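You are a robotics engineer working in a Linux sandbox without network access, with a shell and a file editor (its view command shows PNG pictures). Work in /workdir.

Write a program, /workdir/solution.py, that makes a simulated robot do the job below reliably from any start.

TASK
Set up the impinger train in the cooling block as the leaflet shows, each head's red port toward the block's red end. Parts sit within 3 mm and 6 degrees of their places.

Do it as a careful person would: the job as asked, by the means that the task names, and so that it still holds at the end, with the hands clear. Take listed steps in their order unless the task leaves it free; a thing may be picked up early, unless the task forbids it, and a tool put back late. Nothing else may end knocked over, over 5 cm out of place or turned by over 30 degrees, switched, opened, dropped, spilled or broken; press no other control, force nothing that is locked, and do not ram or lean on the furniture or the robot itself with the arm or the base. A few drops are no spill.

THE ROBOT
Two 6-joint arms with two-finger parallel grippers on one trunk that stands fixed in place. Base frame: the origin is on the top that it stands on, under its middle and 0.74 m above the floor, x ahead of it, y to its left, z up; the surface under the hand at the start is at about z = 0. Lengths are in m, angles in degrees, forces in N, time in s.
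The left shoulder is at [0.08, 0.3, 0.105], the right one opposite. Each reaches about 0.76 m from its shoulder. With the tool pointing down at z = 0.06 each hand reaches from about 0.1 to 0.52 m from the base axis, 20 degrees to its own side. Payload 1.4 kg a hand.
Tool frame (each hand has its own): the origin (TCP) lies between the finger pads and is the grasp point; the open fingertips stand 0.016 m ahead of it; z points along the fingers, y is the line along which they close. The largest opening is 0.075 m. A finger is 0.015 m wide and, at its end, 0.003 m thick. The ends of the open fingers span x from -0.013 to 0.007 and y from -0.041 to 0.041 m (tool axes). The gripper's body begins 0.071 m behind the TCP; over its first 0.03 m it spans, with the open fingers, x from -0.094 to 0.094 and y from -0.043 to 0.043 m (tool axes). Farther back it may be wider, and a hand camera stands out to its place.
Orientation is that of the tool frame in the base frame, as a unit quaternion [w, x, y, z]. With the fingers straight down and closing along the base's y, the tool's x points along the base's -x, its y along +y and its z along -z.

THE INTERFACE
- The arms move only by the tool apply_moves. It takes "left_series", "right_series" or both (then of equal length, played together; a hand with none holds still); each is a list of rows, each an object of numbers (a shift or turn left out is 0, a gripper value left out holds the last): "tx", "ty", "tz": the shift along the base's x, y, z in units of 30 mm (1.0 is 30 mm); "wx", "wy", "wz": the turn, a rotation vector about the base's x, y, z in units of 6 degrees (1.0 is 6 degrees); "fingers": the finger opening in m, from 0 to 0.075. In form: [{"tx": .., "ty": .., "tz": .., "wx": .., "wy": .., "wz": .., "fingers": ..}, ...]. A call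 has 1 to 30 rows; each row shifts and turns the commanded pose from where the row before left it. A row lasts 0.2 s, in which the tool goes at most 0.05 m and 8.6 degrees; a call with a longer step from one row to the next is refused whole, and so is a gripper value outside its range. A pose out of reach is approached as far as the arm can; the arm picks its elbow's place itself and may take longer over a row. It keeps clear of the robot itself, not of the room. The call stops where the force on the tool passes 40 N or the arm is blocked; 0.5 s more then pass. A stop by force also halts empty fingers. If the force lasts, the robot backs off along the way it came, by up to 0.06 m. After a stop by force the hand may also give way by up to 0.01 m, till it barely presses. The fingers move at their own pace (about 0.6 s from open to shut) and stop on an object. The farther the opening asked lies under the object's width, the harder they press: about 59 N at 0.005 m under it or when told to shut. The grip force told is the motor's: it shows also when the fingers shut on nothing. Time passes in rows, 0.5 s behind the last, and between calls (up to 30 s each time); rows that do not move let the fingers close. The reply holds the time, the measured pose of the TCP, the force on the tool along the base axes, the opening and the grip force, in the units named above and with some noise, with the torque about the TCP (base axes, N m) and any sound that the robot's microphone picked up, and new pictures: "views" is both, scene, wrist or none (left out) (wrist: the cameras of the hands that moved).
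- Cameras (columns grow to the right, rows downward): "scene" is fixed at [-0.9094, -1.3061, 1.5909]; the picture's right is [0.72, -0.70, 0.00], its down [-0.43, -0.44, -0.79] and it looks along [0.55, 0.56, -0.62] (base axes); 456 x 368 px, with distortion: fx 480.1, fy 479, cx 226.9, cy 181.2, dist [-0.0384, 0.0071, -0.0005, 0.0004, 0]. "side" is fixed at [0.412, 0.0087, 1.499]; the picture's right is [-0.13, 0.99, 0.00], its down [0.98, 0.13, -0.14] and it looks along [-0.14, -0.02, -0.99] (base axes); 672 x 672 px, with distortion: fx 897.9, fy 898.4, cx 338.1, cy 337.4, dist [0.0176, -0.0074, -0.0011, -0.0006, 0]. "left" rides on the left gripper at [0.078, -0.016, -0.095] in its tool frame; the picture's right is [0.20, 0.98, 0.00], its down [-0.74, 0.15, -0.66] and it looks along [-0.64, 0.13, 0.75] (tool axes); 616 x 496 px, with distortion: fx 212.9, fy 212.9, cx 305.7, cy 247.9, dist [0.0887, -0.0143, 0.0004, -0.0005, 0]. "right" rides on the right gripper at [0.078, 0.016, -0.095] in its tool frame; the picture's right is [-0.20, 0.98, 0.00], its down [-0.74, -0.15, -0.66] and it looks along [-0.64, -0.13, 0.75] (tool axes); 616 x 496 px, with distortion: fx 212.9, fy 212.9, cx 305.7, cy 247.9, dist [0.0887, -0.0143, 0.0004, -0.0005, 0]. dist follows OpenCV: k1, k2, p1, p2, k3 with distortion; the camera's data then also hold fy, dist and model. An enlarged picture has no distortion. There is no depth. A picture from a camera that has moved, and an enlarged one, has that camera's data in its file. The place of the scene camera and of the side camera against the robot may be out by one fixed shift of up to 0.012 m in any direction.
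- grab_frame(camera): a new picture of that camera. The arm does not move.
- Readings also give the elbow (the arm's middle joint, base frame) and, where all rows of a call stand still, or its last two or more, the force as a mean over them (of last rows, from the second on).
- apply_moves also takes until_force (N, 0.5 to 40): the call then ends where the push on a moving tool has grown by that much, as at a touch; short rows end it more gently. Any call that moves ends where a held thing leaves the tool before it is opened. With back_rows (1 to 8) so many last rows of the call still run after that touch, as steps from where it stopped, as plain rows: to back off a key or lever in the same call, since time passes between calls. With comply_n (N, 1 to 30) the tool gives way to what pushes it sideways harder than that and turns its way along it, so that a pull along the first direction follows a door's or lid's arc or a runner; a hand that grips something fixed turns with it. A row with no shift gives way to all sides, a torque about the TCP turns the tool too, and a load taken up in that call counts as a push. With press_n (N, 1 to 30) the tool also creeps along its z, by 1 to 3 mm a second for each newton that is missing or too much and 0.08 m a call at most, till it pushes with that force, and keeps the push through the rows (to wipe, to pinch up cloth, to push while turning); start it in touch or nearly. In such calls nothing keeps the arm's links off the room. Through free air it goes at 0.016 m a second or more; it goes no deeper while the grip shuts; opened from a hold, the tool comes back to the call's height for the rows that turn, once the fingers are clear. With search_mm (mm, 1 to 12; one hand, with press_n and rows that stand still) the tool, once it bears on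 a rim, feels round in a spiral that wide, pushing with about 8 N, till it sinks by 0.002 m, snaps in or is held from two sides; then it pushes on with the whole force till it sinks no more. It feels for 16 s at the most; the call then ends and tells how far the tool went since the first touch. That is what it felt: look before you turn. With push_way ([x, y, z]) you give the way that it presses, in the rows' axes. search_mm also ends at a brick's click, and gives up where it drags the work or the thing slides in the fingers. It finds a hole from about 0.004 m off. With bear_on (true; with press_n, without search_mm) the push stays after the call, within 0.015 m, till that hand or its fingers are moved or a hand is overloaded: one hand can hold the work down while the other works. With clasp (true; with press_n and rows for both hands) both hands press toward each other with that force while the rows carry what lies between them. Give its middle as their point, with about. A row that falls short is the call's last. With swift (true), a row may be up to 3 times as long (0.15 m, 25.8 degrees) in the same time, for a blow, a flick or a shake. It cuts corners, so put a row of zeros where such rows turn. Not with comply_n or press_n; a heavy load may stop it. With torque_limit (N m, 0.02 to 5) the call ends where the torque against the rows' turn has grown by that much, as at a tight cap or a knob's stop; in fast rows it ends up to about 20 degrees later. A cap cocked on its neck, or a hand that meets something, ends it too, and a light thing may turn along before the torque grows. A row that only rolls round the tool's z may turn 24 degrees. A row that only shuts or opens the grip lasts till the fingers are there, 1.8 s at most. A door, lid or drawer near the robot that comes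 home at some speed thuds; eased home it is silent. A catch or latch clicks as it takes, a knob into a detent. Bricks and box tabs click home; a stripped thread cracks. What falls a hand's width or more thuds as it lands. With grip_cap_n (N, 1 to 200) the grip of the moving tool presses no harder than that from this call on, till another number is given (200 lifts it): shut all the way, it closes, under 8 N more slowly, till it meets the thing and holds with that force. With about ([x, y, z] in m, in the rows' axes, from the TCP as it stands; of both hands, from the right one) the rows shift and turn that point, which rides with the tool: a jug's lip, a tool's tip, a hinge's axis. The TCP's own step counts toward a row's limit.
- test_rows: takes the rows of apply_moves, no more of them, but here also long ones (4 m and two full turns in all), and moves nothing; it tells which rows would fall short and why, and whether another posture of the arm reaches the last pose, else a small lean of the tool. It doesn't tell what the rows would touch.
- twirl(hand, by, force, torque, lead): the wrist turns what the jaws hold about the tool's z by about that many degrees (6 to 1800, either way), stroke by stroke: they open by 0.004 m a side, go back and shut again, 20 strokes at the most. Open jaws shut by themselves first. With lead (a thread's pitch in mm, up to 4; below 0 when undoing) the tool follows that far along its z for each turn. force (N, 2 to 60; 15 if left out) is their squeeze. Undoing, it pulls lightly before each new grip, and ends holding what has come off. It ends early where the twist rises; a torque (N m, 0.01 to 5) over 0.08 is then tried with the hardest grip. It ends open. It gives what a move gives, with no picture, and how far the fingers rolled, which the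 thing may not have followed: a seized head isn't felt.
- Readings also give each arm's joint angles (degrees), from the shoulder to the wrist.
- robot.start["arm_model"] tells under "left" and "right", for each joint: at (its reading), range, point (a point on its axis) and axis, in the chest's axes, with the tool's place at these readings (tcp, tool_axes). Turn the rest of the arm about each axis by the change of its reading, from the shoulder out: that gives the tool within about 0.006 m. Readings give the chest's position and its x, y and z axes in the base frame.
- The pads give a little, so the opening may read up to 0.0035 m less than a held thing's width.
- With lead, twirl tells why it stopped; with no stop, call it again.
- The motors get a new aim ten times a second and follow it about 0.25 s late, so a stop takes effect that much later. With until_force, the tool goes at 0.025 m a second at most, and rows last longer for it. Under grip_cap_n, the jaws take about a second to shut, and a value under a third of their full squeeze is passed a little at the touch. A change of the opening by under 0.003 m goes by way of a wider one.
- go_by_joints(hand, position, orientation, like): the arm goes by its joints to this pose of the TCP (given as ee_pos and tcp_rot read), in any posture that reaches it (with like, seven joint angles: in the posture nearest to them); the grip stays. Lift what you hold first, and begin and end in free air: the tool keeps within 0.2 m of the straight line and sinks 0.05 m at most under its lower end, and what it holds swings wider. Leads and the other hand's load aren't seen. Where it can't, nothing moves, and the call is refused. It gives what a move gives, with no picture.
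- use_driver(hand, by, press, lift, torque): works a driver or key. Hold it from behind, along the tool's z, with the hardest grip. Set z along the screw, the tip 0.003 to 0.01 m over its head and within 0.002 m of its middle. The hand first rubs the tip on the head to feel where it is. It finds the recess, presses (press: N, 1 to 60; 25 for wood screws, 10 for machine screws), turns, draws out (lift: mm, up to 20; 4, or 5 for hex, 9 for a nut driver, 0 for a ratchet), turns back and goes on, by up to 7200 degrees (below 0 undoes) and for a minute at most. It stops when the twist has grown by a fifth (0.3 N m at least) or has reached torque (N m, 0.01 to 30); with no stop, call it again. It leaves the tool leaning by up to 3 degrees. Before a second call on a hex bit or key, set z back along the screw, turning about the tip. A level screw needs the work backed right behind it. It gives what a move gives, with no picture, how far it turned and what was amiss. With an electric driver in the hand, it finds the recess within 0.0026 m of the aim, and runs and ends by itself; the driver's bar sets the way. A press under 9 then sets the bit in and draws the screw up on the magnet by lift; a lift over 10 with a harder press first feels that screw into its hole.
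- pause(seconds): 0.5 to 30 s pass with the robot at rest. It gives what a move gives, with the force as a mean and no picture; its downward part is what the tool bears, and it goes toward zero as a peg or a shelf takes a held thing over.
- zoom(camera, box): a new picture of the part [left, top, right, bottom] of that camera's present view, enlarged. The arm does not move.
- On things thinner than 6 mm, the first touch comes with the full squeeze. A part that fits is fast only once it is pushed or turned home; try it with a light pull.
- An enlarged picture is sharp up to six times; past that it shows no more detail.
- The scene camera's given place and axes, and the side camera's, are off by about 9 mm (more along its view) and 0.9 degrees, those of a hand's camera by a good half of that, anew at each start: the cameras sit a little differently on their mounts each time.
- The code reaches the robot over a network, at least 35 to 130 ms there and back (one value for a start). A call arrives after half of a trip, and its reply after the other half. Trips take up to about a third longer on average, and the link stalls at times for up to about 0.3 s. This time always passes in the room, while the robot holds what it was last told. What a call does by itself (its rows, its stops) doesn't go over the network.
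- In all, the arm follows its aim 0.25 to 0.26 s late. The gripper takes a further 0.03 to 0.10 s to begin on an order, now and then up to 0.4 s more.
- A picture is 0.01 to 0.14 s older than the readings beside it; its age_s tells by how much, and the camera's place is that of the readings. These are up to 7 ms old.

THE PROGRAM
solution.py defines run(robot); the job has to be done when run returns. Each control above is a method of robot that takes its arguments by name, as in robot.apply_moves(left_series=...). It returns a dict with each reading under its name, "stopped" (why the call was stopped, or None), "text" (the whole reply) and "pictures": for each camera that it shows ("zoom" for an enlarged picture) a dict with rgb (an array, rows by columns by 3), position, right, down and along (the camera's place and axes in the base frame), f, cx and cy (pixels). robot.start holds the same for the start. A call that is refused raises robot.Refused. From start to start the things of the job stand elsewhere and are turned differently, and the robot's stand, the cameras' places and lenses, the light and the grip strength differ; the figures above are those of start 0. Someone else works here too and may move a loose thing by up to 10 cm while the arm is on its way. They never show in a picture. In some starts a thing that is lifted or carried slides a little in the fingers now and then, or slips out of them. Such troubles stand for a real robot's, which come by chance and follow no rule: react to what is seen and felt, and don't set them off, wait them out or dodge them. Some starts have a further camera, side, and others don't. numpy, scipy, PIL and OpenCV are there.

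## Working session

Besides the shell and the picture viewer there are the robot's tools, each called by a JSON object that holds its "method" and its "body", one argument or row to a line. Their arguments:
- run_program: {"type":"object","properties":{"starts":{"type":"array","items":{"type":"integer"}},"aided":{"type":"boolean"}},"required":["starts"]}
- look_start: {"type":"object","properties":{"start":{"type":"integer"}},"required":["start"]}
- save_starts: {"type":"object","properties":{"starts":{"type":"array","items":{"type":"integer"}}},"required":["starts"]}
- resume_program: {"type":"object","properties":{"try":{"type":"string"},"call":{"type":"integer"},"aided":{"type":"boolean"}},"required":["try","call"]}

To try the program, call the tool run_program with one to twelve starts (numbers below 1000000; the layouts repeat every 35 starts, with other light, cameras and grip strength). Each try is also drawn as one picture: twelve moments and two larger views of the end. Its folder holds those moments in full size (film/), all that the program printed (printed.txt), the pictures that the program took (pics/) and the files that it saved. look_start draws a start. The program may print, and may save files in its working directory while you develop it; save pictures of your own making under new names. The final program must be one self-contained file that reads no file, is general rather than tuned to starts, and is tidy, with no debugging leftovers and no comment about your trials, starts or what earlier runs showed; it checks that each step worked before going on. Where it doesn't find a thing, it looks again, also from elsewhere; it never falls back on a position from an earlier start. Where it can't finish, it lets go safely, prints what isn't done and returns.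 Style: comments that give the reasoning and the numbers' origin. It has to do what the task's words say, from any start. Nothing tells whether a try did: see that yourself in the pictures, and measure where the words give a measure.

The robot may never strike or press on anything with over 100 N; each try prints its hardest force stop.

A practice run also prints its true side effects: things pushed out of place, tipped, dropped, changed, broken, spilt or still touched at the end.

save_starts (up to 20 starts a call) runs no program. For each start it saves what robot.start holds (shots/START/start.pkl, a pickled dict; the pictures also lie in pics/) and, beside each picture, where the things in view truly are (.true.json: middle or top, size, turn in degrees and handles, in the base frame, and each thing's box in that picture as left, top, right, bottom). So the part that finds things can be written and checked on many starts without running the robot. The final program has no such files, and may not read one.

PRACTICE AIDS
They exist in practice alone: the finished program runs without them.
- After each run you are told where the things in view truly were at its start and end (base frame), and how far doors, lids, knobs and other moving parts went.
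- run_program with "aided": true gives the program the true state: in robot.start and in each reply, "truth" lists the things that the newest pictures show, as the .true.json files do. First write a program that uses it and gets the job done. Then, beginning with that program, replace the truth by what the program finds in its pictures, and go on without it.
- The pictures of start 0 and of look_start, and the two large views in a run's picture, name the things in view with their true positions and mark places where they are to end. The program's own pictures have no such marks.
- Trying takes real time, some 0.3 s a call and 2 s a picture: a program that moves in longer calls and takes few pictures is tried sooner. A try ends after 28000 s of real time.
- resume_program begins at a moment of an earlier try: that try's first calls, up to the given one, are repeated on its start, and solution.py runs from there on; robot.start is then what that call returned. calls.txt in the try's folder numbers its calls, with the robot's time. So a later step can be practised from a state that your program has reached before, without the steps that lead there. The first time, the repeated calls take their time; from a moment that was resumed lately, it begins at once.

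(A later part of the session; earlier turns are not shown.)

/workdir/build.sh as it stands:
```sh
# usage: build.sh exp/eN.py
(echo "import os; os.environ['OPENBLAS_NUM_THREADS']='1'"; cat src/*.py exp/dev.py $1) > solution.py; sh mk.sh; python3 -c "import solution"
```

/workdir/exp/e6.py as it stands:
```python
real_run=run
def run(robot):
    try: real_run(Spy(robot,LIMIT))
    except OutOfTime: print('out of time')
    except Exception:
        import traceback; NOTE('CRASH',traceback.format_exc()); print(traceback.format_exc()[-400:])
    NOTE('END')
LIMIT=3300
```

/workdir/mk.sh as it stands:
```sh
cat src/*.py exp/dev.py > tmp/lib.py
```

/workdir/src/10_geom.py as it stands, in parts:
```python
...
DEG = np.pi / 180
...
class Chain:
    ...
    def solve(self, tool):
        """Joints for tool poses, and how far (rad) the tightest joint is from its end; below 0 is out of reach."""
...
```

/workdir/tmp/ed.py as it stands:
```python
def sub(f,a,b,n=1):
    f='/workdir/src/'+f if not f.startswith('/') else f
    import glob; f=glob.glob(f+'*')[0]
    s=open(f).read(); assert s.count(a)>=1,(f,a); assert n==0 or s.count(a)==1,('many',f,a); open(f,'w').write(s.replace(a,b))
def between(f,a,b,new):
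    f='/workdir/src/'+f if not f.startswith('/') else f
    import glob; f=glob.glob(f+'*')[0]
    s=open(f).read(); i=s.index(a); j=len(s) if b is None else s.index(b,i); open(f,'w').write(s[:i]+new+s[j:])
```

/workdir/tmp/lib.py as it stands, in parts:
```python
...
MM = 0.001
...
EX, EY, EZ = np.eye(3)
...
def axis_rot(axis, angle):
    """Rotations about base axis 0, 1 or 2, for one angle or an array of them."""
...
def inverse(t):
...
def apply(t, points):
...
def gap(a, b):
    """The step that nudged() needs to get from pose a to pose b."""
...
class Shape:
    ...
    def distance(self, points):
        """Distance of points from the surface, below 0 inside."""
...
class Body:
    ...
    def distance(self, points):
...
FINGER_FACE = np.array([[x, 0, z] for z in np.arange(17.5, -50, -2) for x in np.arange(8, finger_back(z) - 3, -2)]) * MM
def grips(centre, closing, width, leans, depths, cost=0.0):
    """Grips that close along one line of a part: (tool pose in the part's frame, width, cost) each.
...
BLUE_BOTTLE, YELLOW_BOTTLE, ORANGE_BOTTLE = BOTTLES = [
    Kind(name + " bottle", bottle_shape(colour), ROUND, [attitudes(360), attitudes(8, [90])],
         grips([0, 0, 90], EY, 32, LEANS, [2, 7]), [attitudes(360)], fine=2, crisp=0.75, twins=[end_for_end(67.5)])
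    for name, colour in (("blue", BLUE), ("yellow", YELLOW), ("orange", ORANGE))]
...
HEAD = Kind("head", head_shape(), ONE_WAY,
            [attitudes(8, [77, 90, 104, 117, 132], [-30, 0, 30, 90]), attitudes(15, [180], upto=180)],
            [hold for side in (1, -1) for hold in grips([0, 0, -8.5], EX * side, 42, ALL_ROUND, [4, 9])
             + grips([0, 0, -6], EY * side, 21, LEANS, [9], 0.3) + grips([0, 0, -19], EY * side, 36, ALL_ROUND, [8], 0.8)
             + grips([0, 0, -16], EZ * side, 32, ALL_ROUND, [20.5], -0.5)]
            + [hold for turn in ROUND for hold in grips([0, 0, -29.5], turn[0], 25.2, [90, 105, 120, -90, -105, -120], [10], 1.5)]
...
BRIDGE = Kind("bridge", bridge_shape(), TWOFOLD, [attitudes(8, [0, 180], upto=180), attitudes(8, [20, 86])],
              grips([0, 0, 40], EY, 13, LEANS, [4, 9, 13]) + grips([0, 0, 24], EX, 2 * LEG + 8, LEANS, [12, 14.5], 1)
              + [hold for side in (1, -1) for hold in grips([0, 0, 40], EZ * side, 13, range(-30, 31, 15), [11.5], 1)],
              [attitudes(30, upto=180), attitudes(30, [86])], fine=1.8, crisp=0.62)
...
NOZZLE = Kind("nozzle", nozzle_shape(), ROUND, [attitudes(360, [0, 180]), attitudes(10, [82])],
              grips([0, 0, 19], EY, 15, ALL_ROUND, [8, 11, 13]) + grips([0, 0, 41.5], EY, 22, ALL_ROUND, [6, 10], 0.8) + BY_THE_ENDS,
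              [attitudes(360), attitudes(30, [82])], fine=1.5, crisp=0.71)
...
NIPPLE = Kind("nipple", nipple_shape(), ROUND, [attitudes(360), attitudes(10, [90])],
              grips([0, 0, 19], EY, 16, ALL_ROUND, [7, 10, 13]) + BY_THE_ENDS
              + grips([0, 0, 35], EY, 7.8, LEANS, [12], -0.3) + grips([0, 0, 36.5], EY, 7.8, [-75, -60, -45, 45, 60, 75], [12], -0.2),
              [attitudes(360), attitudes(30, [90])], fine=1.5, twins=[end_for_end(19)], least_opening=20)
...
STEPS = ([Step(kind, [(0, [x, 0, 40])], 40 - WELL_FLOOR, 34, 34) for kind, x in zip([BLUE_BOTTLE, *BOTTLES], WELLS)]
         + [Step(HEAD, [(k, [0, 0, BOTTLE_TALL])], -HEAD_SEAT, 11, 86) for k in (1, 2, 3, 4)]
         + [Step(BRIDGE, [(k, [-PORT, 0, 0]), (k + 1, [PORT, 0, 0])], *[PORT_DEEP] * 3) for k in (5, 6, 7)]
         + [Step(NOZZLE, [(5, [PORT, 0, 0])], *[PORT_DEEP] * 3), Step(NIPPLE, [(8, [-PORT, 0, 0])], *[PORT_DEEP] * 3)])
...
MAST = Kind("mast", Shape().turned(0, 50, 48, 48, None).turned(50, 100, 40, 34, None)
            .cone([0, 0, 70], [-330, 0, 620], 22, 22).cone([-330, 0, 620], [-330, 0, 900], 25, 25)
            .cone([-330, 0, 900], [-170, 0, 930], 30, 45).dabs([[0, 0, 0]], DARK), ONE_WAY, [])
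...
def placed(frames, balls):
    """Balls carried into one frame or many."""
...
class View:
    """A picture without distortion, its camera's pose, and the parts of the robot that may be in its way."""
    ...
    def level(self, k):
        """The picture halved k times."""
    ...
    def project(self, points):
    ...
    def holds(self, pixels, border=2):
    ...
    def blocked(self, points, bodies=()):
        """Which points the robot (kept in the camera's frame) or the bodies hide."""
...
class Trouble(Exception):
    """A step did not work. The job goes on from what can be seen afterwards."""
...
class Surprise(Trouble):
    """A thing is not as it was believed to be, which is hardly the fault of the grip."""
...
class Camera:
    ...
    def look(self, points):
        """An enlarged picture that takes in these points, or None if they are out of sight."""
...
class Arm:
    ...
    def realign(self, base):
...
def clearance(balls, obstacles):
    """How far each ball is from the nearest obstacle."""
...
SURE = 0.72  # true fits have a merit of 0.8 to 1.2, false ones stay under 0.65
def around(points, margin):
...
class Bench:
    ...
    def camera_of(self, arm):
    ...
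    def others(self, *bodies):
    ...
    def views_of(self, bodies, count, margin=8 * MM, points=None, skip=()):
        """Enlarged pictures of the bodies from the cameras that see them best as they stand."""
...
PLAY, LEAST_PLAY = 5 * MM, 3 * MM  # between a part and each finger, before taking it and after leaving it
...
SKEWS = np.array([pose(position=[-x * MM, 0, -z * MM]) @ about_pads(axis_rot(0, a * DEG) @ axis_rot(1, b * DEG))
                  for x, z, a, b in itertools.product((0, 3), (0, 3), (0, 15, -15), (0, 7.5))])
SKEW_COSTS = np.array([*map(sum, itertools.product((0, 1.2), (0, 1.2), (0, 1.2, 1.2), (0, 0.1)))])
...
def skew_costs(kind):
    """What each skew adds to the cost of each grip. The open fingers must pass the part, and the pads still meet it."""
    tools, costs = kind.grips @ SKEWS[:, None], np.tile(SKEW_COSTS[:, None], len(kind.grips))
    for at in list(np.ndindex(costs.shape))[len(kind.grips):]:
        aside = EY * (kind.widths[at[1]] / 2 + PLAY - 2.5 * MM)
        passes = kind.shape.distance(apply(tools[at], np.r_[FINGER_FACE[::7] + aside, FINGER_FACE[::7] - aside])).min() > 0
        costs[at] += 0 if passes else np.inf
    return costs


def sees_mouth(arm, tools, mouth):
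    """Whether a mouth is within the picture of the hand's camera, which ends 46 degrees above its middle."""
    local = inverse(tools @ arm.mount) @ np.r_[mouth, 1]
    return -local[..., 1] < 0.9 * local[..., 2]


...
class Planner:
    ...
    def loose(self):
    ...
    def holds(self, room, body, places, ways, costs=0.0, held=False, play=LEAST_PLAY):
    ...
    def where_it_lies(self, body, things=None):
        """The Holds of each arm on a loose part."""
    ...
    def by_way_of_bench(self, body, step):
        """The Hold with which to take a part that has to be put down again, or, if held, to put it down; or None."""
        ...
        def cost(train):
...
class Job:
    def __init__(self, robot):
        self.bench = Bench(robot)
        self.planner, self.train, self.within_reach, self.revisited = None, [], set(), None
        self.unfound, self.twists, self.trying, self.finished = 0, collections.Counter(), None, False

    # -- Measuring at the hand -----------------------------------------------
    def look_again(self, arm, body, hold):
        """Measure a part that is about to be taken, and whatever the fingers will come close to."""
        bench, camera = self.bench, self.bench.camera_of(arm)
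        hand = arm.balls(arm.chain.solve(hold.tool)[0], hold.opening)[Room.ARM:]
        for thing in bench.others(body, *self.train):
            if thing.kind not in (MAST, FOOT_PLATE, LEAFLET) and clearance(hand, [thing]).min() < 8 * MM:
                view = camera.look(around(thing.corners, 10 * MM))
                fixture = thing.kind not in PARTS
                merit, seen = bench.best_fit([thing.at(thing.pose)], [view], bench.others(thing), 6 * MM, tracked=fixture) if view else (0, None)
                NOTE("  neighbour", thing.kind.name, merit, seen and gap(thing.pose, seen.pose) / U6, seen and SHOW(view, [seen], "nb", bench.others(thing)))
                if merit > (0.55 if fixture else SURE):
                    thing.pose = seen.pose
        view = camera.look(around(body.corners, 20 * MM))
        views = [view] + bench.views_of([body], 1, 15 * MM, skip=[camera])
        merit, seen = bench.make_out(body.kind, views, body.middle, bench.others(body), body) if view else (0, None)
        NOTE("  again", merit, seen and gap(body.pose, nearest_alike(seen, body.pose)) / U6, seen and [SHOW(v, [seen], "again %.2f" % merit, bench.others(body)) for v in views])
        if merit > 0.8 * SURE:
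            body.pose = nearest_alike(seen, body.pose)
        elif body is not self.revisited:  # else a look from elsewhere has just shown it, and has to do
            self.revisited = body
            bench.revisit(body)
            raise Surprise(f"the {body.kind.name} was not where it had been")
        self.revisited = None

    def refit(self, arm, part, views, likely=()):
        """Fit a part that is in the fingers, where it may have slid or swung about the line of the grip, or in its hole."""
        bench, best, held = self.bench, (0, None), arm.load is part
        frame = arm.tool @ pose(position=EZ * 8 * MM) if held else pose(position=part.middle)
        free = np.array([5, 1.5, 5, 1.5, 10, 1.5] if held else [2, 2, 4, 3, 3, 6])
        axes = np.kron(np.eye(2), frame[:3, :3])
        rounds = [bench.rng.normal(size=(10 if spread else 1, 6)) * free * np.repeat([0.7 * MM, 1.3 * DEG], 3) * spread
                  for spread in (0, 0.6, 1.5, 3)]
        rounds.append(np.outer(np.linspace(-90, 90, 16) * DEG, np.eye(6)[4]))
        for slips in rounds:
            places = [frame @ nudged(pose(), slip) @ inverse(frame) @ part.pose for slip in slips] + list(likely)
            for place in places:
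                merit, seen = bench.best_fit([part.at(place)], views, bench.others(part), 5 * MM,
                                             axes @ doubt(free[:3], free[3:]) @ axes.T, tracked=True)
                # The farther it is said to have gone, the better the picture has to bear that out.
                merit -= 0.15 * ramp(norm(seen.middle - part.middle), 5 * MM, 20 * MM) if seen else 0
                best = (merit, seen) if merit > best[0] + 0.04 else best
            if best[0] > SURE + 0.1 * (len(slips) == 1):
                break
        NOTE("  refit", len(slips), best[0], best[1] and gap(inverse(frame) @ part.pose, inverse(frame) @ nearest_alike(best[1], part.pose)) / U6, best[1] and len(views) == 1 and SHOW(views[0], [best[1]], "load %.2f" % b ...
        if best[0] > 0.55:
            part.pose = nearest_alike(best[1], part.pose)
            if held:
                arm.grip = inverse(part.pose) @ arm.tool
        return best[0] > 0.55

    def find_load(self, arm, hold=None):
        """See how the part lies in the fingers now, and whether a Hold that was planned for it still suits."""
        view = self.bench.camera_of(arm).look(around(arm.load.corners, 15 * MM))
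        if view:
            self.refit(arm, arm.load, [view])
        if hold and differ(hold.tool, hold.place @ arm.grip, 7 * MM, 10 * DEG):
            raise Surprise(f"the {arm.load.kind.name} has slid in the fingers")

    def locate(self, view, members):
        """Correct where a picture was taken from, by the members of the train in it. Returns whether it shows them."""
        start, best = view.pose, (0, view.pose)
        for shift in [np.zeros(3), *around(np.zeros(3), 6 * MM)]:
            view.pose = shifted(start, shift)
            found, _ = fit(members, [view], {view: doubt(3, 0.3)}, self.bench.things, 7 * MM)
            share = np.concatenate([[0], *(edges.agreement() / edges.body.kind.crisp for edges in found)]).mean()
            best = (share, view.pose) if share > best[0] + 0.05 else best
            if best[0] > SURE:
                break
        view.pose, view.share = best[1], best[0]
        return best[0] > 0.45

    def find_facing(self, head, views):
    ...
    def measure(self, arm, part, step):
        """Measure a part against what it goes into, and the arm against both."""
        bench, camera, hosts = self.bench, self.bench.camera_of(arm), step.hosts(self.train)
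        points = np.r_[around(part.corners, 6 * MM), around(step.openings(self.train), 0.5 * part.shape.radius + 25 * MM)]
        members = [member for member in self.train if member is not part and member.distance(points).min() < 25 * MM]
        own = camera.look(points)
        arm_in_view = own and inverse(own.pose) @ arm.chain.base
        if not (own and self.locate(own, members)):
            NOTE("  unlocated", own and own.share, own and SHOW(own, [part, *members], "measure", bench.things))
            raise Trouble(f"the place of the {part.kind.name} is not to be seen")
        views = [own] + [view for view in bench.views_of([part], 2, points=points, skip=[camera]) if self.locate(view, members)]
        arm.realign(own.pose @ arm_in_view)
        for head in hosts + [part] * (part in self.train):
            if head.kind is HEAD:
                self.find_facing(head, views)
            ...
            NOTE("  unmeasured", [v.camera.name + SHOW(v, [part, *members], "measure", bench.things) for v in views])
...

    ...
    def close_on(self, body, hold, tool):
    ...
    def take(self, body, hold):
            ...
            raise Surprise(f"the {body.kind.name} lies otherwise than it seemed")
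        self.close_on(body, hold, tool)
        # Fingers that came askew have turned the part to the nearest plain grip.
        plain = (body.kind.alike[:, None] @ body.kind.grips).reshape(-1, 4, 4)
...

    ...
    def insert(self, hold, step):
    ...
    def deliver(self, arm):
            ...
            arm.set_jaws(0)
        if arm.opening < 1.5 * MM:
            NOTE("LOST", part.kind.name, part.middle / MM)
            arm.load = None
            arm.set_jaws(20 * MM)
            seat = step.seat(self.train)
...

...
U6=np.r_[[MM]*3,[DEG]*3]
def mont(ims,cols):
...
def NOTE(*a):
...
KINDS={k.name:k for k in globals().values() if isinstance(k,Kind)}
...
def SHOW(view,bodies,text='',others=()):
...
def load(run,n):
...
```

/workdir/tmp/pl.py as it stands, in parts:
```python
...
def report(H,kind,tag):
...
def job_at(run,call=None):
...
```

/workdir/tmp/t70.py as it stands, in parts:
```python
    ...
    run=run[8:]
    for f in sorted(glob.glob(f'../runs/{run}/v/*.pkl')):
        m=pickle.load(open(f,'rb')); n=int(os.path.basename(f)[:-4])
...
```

View /workdir/tmp/o.png

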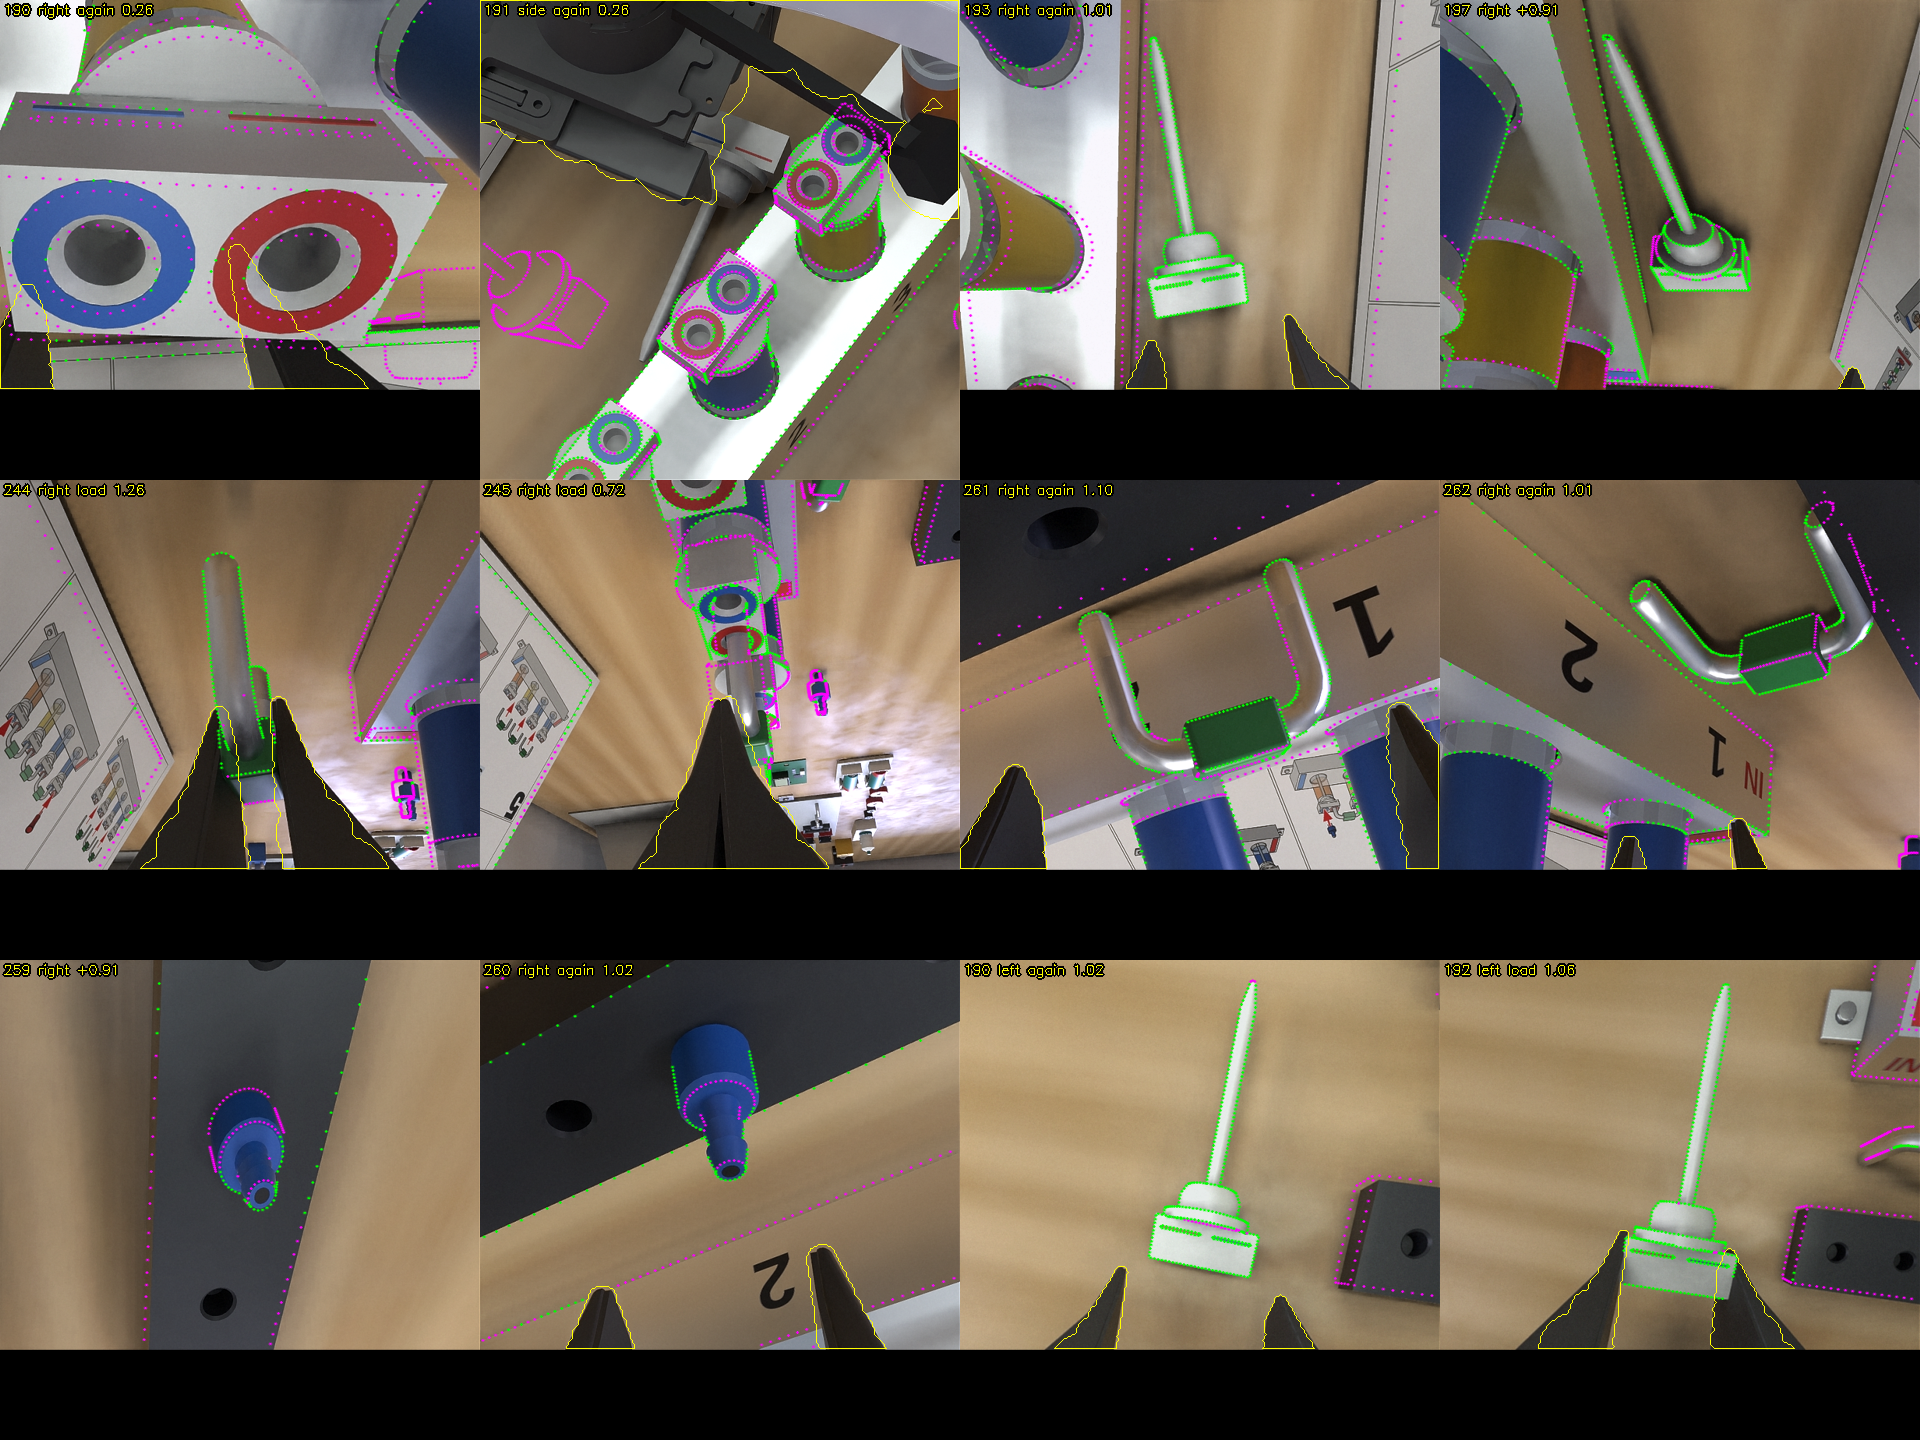

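```bash
cd /workdir/tmp; python3 - <<'E'
from ed import *
between('70_','    tools, costs = kind.grips @ SKEWS','def sees_mouth','''    costs, pad = np.tile(SKEW_COSTS[:, None], len(kind.grips)), FINGER_FACE[FINGER_FACE[:, 2] > -3 * MM]
    for k, side in itertools.product(range(len(kind.grips)), (EY, -EY)):
        shut = pad + side * kind.widths[k] / 2
        gaps = kind.shape.distance(apply(kind.grips[k], shut))
        touched = placed(inverse(SKEWS[1:]), np.insert(shut[gaps < gaps.min() + 0.2 * MM], 3, 0, 1))
        opened = np.insert(FINGER_FACE[::7] + side * (kind.widths[k] / 2 + PLAY - 2.5 * MM), 3, 0, 1)
        room = kind.shape.distance(placed(kind.grips[k] @ SKEWS[1:], opened).reshape(-1, 4)[:, :3]).reshape(len(touched), -1)
        costs[1:, k] += np.where((room.min(1) > 0) & (touched[..., 2].min(1) < 14 * MM), 0, np.inf)
    return costs


''')
sub('80_','''        view = self.bench.camera_of(arm).look(around(arm.load.corners, 15 * MM))
''','''        if arm.opening < 1.5 * MM:
            raise Surprise(f"the {arm.load.kind.name} has slipped out")
        view = self.bench.camera_of(arm).look(around(arm.load.corners, 15 * MM))
''')
sub('80_','''        for thing in bench.others(body, *self.train):
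            if thing.kind not in (MAST''','''        if clearance(hand, self.train).min() < 10 * MM:
            self.take_bearings(arm, around(body.corners, 50 * MM), self.train, SURE)
        for thing in bench.others(body, *self.train):
            if thing.kind not in (MAST''')
between('80_','        own = camera.look(points)','        for head in hosts +','''        own = self.take_bearings(arm, points, members)
        if not own:
            raise Trouble(f"the place of the {part.kind.name} is not to be seen")
        arm_in_view = inverse(own.pose) @ arm.chain.base
        views = [own] + [view for view in bench.views_of([part], 2, points=points, skip=[camera]) if self.locate(view, members) > 0.45]
''')
sub('80_','''by the members of the train in it. Returns whether it shows them."""''','''by the members of the train in it. Returns how well it shows them."""''')
sub('80_','''        return best[0] > 0.45
''','''        return best[0]

    def take_bearings(self, arm, points, members, least=0.45):
        """Look at some points, and correct where the arm is believed to be against the train. Returns the view, or None."""
        view = self.bench.camera_of(arm).look(points)
        arm_in_view = view and inverse(view.pose) @ arm.chain.base
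        if not view or self.locate(view, members) < least:
            NOTE("  unlocated", view and view.share, view and SHOW(view, members, "bearings", self.bench.things))
            return None
        if least > 0.45: NOTE("  bearings", view.share, gap(arm.tool, view.pose @ arm_in_view @ inverse(arm.chain.base) @ arm.tool) / U6, SHOW(view, members, "bearings", self.bench.things))
        arm.realign(view.pose @ arm_in_view)
        return view
''')
sub('80_','''            raise Surprise(f"the {body.kind.name} was not where it had been")
        self.revisited = None
''','''            raise Surprise(f"the {body.kind.name} was not where it had been")
''')
sub('80_','''        self.close_on(body, hold, tool)
        # Fingers''','''        self.revisited = None
        self.close_on(body, hold, tool)
        # Fingers''')
E
cd ..; sh build.sh exp/e6.py; cd tmp; cat > t77.py <<'E'
from pl import *
for k in (HEAD,BRIDGE,NOZZLE,NIPPLE,BLUE_BOTTLE):
    t=time.time(); c=skew_costs(k); import lib_old as o; c0=o.skew_costs(o.KINDS[k.name])
    print(k.name,round(time.time()-t,1),{w:(np.isfinite(c[1:,np.round(k.widths/MM)==w]).mean().round(2),np.isfinite(c0[1:,np.round(o.KINDS[k.name].widths/MM)==w]).mean().round(2)) for w in set(np.round(k.widths/MM).tolist())})
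job=job_at('023_start12',692); P=job.planner; b=[x for x in P.loose()][0]; print(b.pose, clearance(placed(b.pose,b.shape.balls),job.bench.others(b)).min()/MM)
for H in P.where_it_lies(b): report(H,NIPPLE,'lies'); print(H.ways/MM)
E
python3 t77.py 2>&1 | sed 's/np.float64//g' | head -60 | cut -c1-250
```

```text
/workdir/tmp/t77.py:4: RuntimeWarning: Mean of empty slice.
  print(k.name,round(time.time()-t,1),{w:(np.isfinite(c[1:,np.round(k.widths/MM)==w]).mean().round(2),np.isfinite(c0[1:,np.round(o.KINDS[k.name].widths/MM)==w]).mean().round(2)) for w in set(np.round(k.widths/MM).tolist())})
numpy/_core/_methods.py:144: RuntimeWarning: invalid value encountered in scalar divide
  ret = ret.dtype.type(ret / rcount)
head 8.0 {32.0: ((0.17), (0.3)), 36.0: ((0.97), (1.0)), 6.0: ((0.87), (0.89)), 42.0: ((0.73), (0.73)), 21.0: ((0.41), (0.41)), 25.0: ((0.48), (0.74))}
bridge 0.5 {57.0: ((0.23), (0.88)), 13.0: ((0.74), (0.74))}
nozzle 0.3 {42.0: ((0.74), (nan)), 22.0: ((0.79), (0.94)), 15.0: ((0.75), (0.95))}
nipple 0.3 {16.0: ((0.93), (1.0)), 8.0: ((0.62), (0.93)), 42.0: ((0.48), (nan))}
blue bottle 0.1 {32.0: ((0.63), (0.63))}
[[ 0.99 -0.04 -0.1   0.26]
 [-0.04 -1.    0.08 -0.05]
 [-0.1  -0.08 -0.99  0.05]
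 [ 0.    0.    0.    1.  ]] -9.474603343039236
lies left ik 10 ok 10 16:150=1.9 16:165=1.3
[[[ 0.  0. 12.  0.]
  [ 0.  0. 28.  0.]
  [ 0.  0. 44.  0.]
  [ 0.  0. 60.  0.]]]
lies right ik 29 ok 26 16:150=1.9 16:165=1.3 16:180=1.3
[[[ 0.  0. 12.  0.]
  [ 0.  0. 28.  0.]
  [ 0.  0. 44.  0.]
  [ 0.  0. 60.  0.]]]
```

```bash
cd /workdir/tmp; cat > t77.py <<'E'
from pl import *
job=job_at('023_start12',692); P=job.planner; b=[x for x in P.loose()][0]
for H in P.where_it_lies(b):
    q,reach=H.room.arm.chain.solve(H.tools); print(H.cost.shape,(reach>3*DEG).sum(),np.isfinite(H.base).sum(),np.isfinite(H.cost).sum(),(H.way>=0).sum())
print(skew_costs(NIPPLE)[0]); print(len(NIPPLE.alike))
print(P.by_way_of_bench(b,STEPS[-1]))
E
python3 t77.py 2>&1 | sed 's/np.float64//g' | head -60 | cut -c1-250; sed -n 95,184p ../src/10_geom.py
```

```text
(24, 87) 312 2088 10 312
(24, 87) 357 2088 29 354
[0. 0. 0. 0. 0. 0. 0. 0. 0. 0. 0. 0. 0. 0. 0. 0. 0. 0. 0. 0. 0. 0. 0. 0. 0. 0. 0. 0. 0. 0. 0. 0. 0. 0. 0. 0. 0. 0. 0. 0. 0. 0. 0. 0. 0. 0. 0. 0. 0. 0. 0. 0. 0. 0. 0. 0.
 0. 0. 0. 0. 0. 0. 0. 0. 0. 0. 0. 0. 0. 0. 0. 0. 0. 0. 0. 0. 0. 0. 0. 0. 0. 0. 0. 0. 0. 0. 0.]
24
None
def ramp(x, zero, one):
    return np.clip((x - zero) / (one - zero), 0, 1)


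# ---------------------------------------------------------------------------
# Arm kinematics
# ---------------------------------------------------------------------------

BACK_OFF = 40 * MM  # this far back, the fingertips are clear of any part


class Chain:
    """One arm in closed form. The link lengths are those of robot.start["arm_model"].

    Joints, counted alike for both arms: yaw, shoulder, elbow, wrist pitch,
    wrist swing (0 in the arm's plane) and roll.
    """
    SHOULDER_OUT, UPPER, FORE, FORE_UP, WRIST = 0.02, 0.264, 0.245, 0.06, 0.074
    HAND = np.array([0.044, 0, 0.1663])  # from the crossing of the last two axes to the TCP, tool axes
    DOWN = np.diag([-1.0, 1, -1])

    def __init__(self, side, start):
        model = start["arm_model"][side]
        self.foot = np.r_[model["point"][0][:2], round(start["chest position"][2], 3)]
        self.base = pose()  # a correction that holds round one posture only
        self.sign = np.array([-1, 1, 1, 1, 1, 1] if side == "left" else [1, 1, 1, 1, -1, -1])
        ends = np.array([self.from_reading(r) for r in np.transpose(model["range"])])
        self.low, self.high = ends.min(0), ends.max(0)

    def from_reading(self, degrees):
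        return (np.array(degrees)[[0, 1, 3, 4, 5, 6]] - [0, 0, 0, 0, 90, 0]) * self.sign * DEG

    def links(self, q):
        """Frames of the six links, each with its origin on its joint, and of the tool: (..., 7, 4, 4)."""
        q = np.asarray(q, float)
        r1 = axis_rot(2, q[..., 0])
        r2 = r1 @ axis_rot(1, q[..., 1])
        r3 = r2 @ axis_rot(1, q[..., 2] - np.pi / 2)
        r4 = r3 @ axis_rot(1, q[..., 3] - np.pi / 2)
        r5 = r4 @ axis_rot(0, q[..., 4])
        r6 = r5 @ axis_rot(2, q[..., 5])
        tool = r6 @ self.DOWN
        p2 = self.foot + r1[..., 0] * self.SHOULDER_OUT
        p3 = p2 + r2[..., 2] * self.UPPER
        p4 = p3 + r3 @ np.array([self.FORE, 0, self.FORE_UP])
        p5 = p4 - r4[..., 2] * self.WRIST
        return self.base @ pose(np.stack([r1, r2, r3, r4, r5, r6, tool], -3),
                                np.stack([self.foot + 0 * p2, p2, p3, p4, p5, p5, p5 + tool @ self.HAND], -2))

    def tool(self, q):
        return self.links(q)[..., 6, :, :]

    def solve(self, tool):
        """Joints for tool poses, and how far (rad) the tightest joint is from its end; below 0 is out of reach."""
        tool = inverse(self.base) @ tool
        r, p = tool[..., :3, :3], tool[..., :3, 3]
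        wrist = p - r @ self.HAND - self.foot
        yaw = np.arctan2(wrist[..., 1], wrist[..., 0])
        m = axis_rot(2, -yaw) @ r @ self.DOWN
        swing = -np.arcsin(np.clip(m[..., 1, 2], -1, 1))
        pitch = np.arctan2(m[..., 0, 2], m[..., 2, 2])
        roll = np.arctan2(m[..., 1, 0], m[..., 1, 1])
        out = norm(wrist[..., :2]) - self.SHOULDER_OUT + self.WRIST * np.sin(pitch)
        up = wrist[..., 2] + self.WRIST * np.cos(pitch)
        fore = np.hypot(self.FORE, self.FORE_UP)
        cosine = (out ** 2 + up ** 2 - self.UPPER ** 2 - fore ** 2) / (2 * self.UPPER * fore)
        bend = np.arccos(np.clip(cosine, -1, 1))
        shoulder = np.arctan2(out, up) - np.arctan2(fore * np.sin(bend), self.UPPER + fore * np.cos(bend))
        elbow = bend + np.arctan2(self.FORE_UP, self.FORE)
        q = np.stack([yaw, shoulder, elbow, wrap(pitch + np.pi - shoulder - elbow), swing, roll], -1)
        room = np.minimum(q - self.low, self.high - q).min(-1)
        # A stretched elbow, a wrist over the yaw axis and a wrist swung square to the arm are singular.
        room = np.minimum(room, bend - 15 * DEG - np.maximum(cosine - 1, 0))
        room = np.minimum(room, (norm(wrist[..., :2]) - 0.07) * 5)
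        return q, np.minimum(room, 76 * DEG - np.abs(swing))

    def moved(self, tool, way):
        """The tool shifted (x, y, z of a way). Where the wrist would meet its end or the elbow
        would straighten, it leans outward as it goes, by at most the way's fourth number."""
        tool = shifted(tool, way[..., :3])
        q = self.solve(tool)[0]
        lean = np.clip(np.maximum(q[..., 3] - self.high[3] + 12 * DEG, (48 * DEG - q[..., 2]) / 3), 0, way[..., 3])
        yaw = axis_rot(2, q[..., 0])
        return pose(yaw @ axis_rot(1, -lean) @ np.swapaxes(yaw, -1, -2) @ tool[..., :3, :3], tool[..., :3, 3])

    def backed(self, tool, by=BACK_OFF):
        return self.moved(tool, (np.array([0, 0, 0, 10 * DEG / BACK_OFF]) - tool[..., 2]) * by)

    def way_back(self, tool):
        return np.array([self.backed(tool, share * BACK_OFF) for share in (0, 0.45, 1)])
```

```bash
cd /workdir/tmp; cat > t78.py <<'E'
from lib import *
lean=axis_rot(1,28*DEG); ims={}
def plane(S):
    Y,Z=np.meshgrid(np.arange(210,-210,-1/S),np.arange(297,0,-1/S)); return (np.stack([0*Y,Y,Z],-1)@lean.T+[0,0,3])*MM
Pc=plane(.03).reshape(-1,3); Pf=plane(.75)
for run in sorted(glob.glob('../runs/02[0-9]_start*')+glob.glob('../runs/01[567]_start*'))[::-1]:
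    run=run[8:]; s=int(run.split('start')[1])
    if s in ims: continue
    best=(0,None)
    L=None
    for f in sorted(glob.glob(f'../runs/{run}/v/*.pkl'),key=lambda f:-int(os.path.basename(f)[:-4])):
        m=pickle.load(open(f,'rb'))
        L=next((T for k,T in m['others']+m['bodies'] if k=='leaflet'),None) if L is None else L
        if L is None: continue
        v=View(np.zeros((496,616,3),'u1') if m['cam']!='scene' else np.zeros((368,456,3),'u1'),m['f'],m['centre'],m['pose']); v.screens=m['screens'].astype(float); p=apply(L,Pc)
        ok=v.holds(v.project(p))
        if ok.mean()<.6: continue
        w=(ok&~v.blocked(p)).mean()**4*cv2.contourArea(cv2.convexHull(v.project(p[ok]).astype('f4')))
        if w>best[0]: best=(w,int(os.path.basename(f)[:-4]))
    if best[1]:
        v,*_=load(run,best[1]); im=cv2.remap(v.level(0),v.project(apply(L,Pf)).astype('f4'),None,cv2.INTER_CUBIC)[:,:,::-1].copy(); cv2.putText(im,str(s),(3,20),0,.7,(0,0,255),2); ims[s]=im
cv2.imwrite('o.png',mont([ims[s] for s in sorted(ims)],6))
E
python3 t78.py
```

```text
(no output)
```

View /workdir/tmp/o.png

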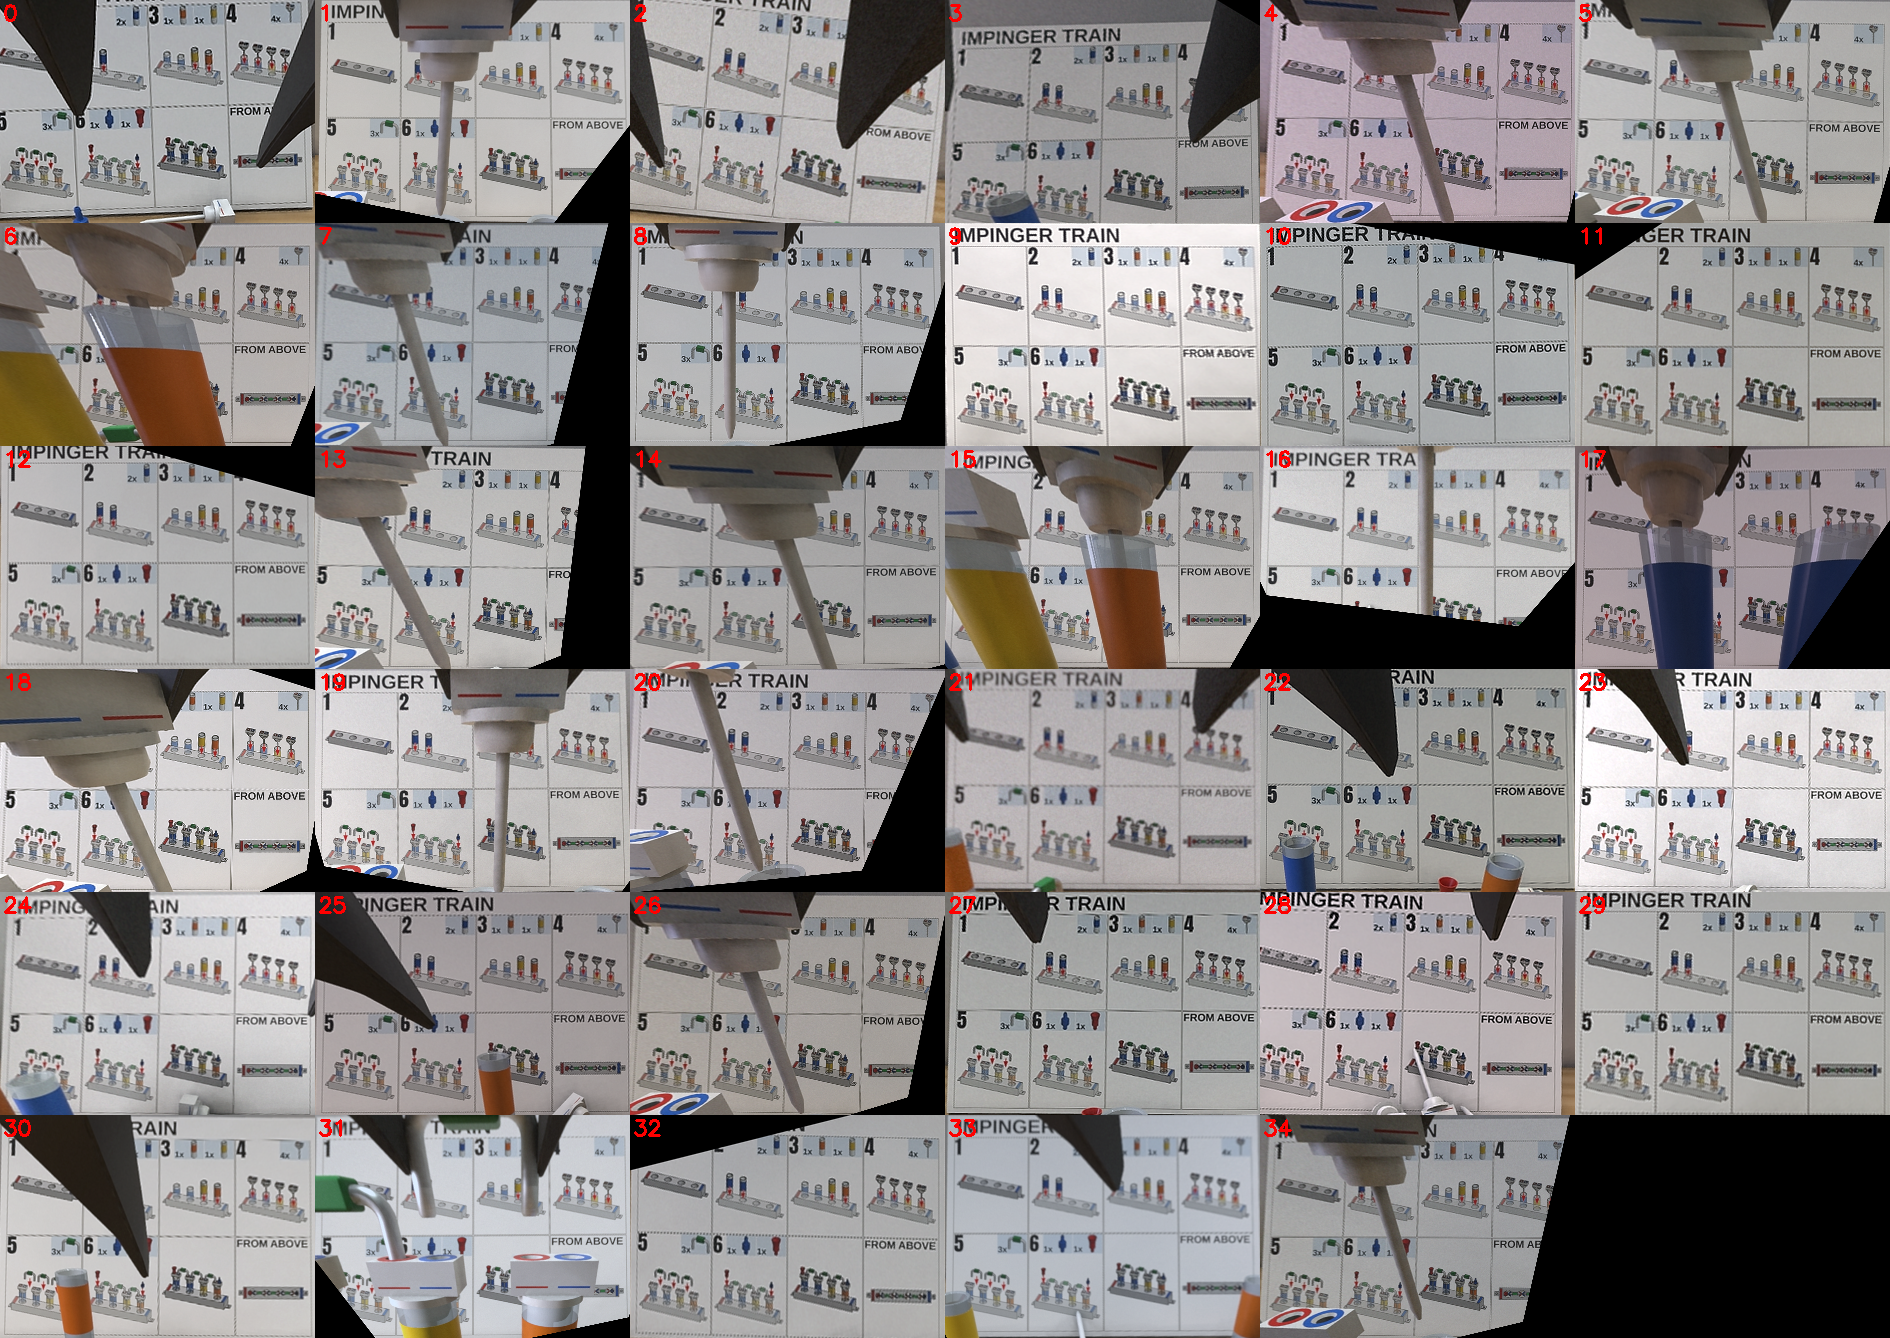

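```bash
cd /workdir/tmp; cat t33.py | head -70; timeout 500 bash dry.sh 5 16 | tail -20 | cut -c1-250; python3 -m pyflakes ../solution.py 2>&1 | head; sed -n '/def take_bearings/,/def check/p' ../src/80_job.py | grep -v NOTE
```

```text
# offline dry run of the executive: kinematic robot, perfect perception
from fake import *
class Fake2(Fake):
    def apply_moves(s,**kw):
        r=Fake.apply_moves(s,**kw)
        for side,w in s.stop.items(): r[side+'_width']=s.now[side+'_width']=max(w,r[side+'_width'])
        DEV['last']=r; s.rows+=max(len(v) for v in kw.values() if isinstance(v,list)); return r
class Dry(Job):
    def look_again(s,*a): pass
    def find_load(s,*a): pass
    def check(s,*a): return True
    def measure(s,arm,part,step):
        if not arm.load: part.pose=pose(part.pose[:3,:3],step.seat(s.train)[:3,3])
    def close_on(s,body,hold,tool): hold.arm.robot.stop[hold.arm.side]=hold.width-.001; Job.close_on(s,body,hold,tool)
    def let_go(s,arm,o): arm.robot.stop.pop(arm.side,0); Job.let_go(s,arm,o)
    def take(s,body,h):
        a=h.arm; c=s.bench.room(a,s.bench.others(body)).for_arm(a.chain.solve(h.tool[None])[0],h.opening)[0][0]
        s.log.append('%s%s%d(%.1f%s)'%({'b':'U' if body.kind is BRIDGE else 'B','y':'B','o':'B','h':'H','n':'Z' if body.kind is NOZZLE else 'N'}[body.kind.name[0]],a.side[0],round(h.width/MM),h.cost,' c%.0f'%(c/MM) if c<.005 else ''))
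        Job.take(s,body,h)
    def put_down(s,h): Job.put_down(s,h); s.log.append('v')
    def insert(s,h,step): Job.insert(s,h,step); s.log.append('#%d%s'%(len(s.train)-1,'(%.1f)'%h.cost if h.cost>2 else ''))
    def turn(s,head,h): Job.turn(s,head,h); s.log.append('T')
    def go_on(s):
        if time.time()-s.t0>300 or len(s.log)>75: raise OutOfTime()
        try: Job.go_on(s)
        except Trouble as t: s.log.append('['+str(t)[:40]+']'); raise
def setup(run):
    s=int(run.split('start')[1]); r=Fake2(s%35); r.stop={}; r.rows=0; DEV['dir']='/tmp/dry%d'%os.getpid(); os.makedirs(DEV['dir'],exist_ok=True)
    j=Dry(r); b=j.bench; j.log=[]
    b.things=unpack(records(f'../runs/{run}/states.pkl')[0]['things'] if os.path.exists(f'../runs/{run}/states.pkl') else pickle.load(open(f'../runs/{run}/things.pkl','rb'))[0])
    b.block=next(t for t in b.things if t.kind is BLOCK)
    for t in b.things:
        if t.kind is RACK and t.middle[0]<.1: t.pose=shifted(b.block.pose,[-.13,0,0])
        if t.kind in PARTS: t.pose=shifted(t.pose,EZ*max(0,-t.corners[:,2].min()))
        if t.kind in BOTTLES and t.pose[2,3]>.03: t.pose[2,3]=0
    b.search=lambda *a:0; b.inspect=lambda *a:True; j.planner=Planner(b); j.train=j.planner.train
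    for a in b.arms: a.follow([a.parked],.075)
    b.survey(1); j.unfound=len(b.missing()); j.t0=time.time(); return j
def dry(run,quiet=False):
    j=setup(run)
    try: j.carry_on()
    except (Trouble,OutOfTime): pass
    pickle.dump((pack(j.bench.things),[j.bench.things.index(t) for t in j.train]),open('stuck_%s.pkl'%run.split('start')[1],'wb'))
    print(run,'OK' if j.finished else 'FAIL','%.0fs'%(time.time()-j.t0),' '.join(j.log),flush=True); return j
RUNS={int(r.split('start')[1]):r for r in open('dry.sh').read().split('"')[1].split()}
def stuck(n):
    j=setup(RUNS[n]); th,tr=pickle.load(open('stuck_%d.pkl'%n,'rb')); b=j.bench; b.things=unpack(th); j.train[:]=[b.things[k] for k in tr]; b.block=j.train[0]; return j
if __name__=='__main__':
    for run in sys.argv[1:]: dry(run)
16 OK 31s Hr42(3.3) #5(3.0) T Hl6(4.5) v Hl42(1.9) #6 Hr6(5.2) v Hr42(3.2) #7(2.8) T Hr6(5.5) v Hr42(3.5) #8(3.3) T Ur13(0.6) #9 Ur13(1.0) #10 Ur57(3.0) #11 Zr22(1.4) #12 Nr8(1.5) #13
5 OK 43s Hr42(3.7 c4) #5 T T Hr42(4.1 c5) #6(2.8) T Hr6(4.8) v Hr42(3.1) #7(2.9) T Hr6(5.7) v Hr42(3.3) #8(3.0) T Ur13(0.9) #9 Ur57(2.8) #10 Ur13(3.2) v Ur57(2.8) #11 Zr22(1.9) #12 Nr8(1.5) #13
python3.13: No module named pyflakes
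    def take_bearings(self, arm, points, members, least=0.45):
        """Look at some points, and correct where the arm is believed to be against the train. Returns the view, or None."""
        view = self.bench.camera_of(arm).look(points)
        arm_in_view = view and inverse(view.pose) @ arm.chain.base
        if not view or self.locate(view, members) < least:
            return None
        arm.realign(view.pose @ arm_in_view)
        return view

    def find_facing(self, head, views):
        """Fit how a seated head is turned: a push on its ports or on a corner may have turned it."""
        tie, others = doubt(0.3, [0.1, 0.1, 8]), self.bench.others(head)
        merit, seen = self.bench.best_fit([head.at(head.pose)], views, others, 4 * MM, tie, tracked=True)
        options = [head.at(head.pose @ pose(turn)) for turn in (ROUND if merit < SURE else TWOFOLD)[1:]]
        other_merit, other = self.bench.best_fit(options, views, others, 4 * MM, tie, tracked=True)
        merit, seen = (other_merit, other) if other_merit > merit + 0.15 else (merit, seen)
        if merit > 0.5:
            head.pose = seen.pose

    def measure(self, arm, part, step):
        """Measure a part against what it goes into, and the arm against both."""
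        bench, camera, hosts = self.bench, self.bench.camera_of(arm), step.hosts(self.train)
        points = np.r_[around(part.corners, 6 * MM), around(step.openings(self.train), 0.5 * part.shape.radius + 25 * MM)]
        members = [member for member in self.train if member is not part and member.distance(points).min() < 25 * MM]
        own = self.take_bearings(arm, points, members)
        if not own:
            raise Trouble(f"the place of the {part.kind.name} is not to be seen")
        arm_in_view = inverse(own.pose) @ arm.chain.base
        views = [own] + [view for view in bench.views_of([part], 2, points=points, skip=[camera]) if self.locate(view, members) > 0.45]
        for head in hosts + [part] * (part in self.train):
            if head.kind is HEAD:
                self.find_facing(head, views)
        if not self.refit(arm, part, views, [] if arm.load else [pose(part.pose[:3, :3], step.seat(self.train)[:3, 3])]):
            raise Trouble(f"the {part.kind.name} could not be measured against its place")
        # A bottle has a third of a millimetre of play in its well, which its top shows fivefold.
        free = {host: doubt([0.7, 0.7, 0.1], [0.3, 0.3, 2]) for host in hosts if host is not bench.block}
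        found, _ = fit([part, *members], views, free | {part: doubt(2, 3)} | {view: doubt(3, 0.3) for view in views}, bench.things, 2.5 * MM)
        place = part.pose
        arm.realign(own.pose @ arm_in_view)
        if arm.load:
            part.pose, arm.grip = place, inverse(place) @ arm.tool

    def check(self, part, step):
```

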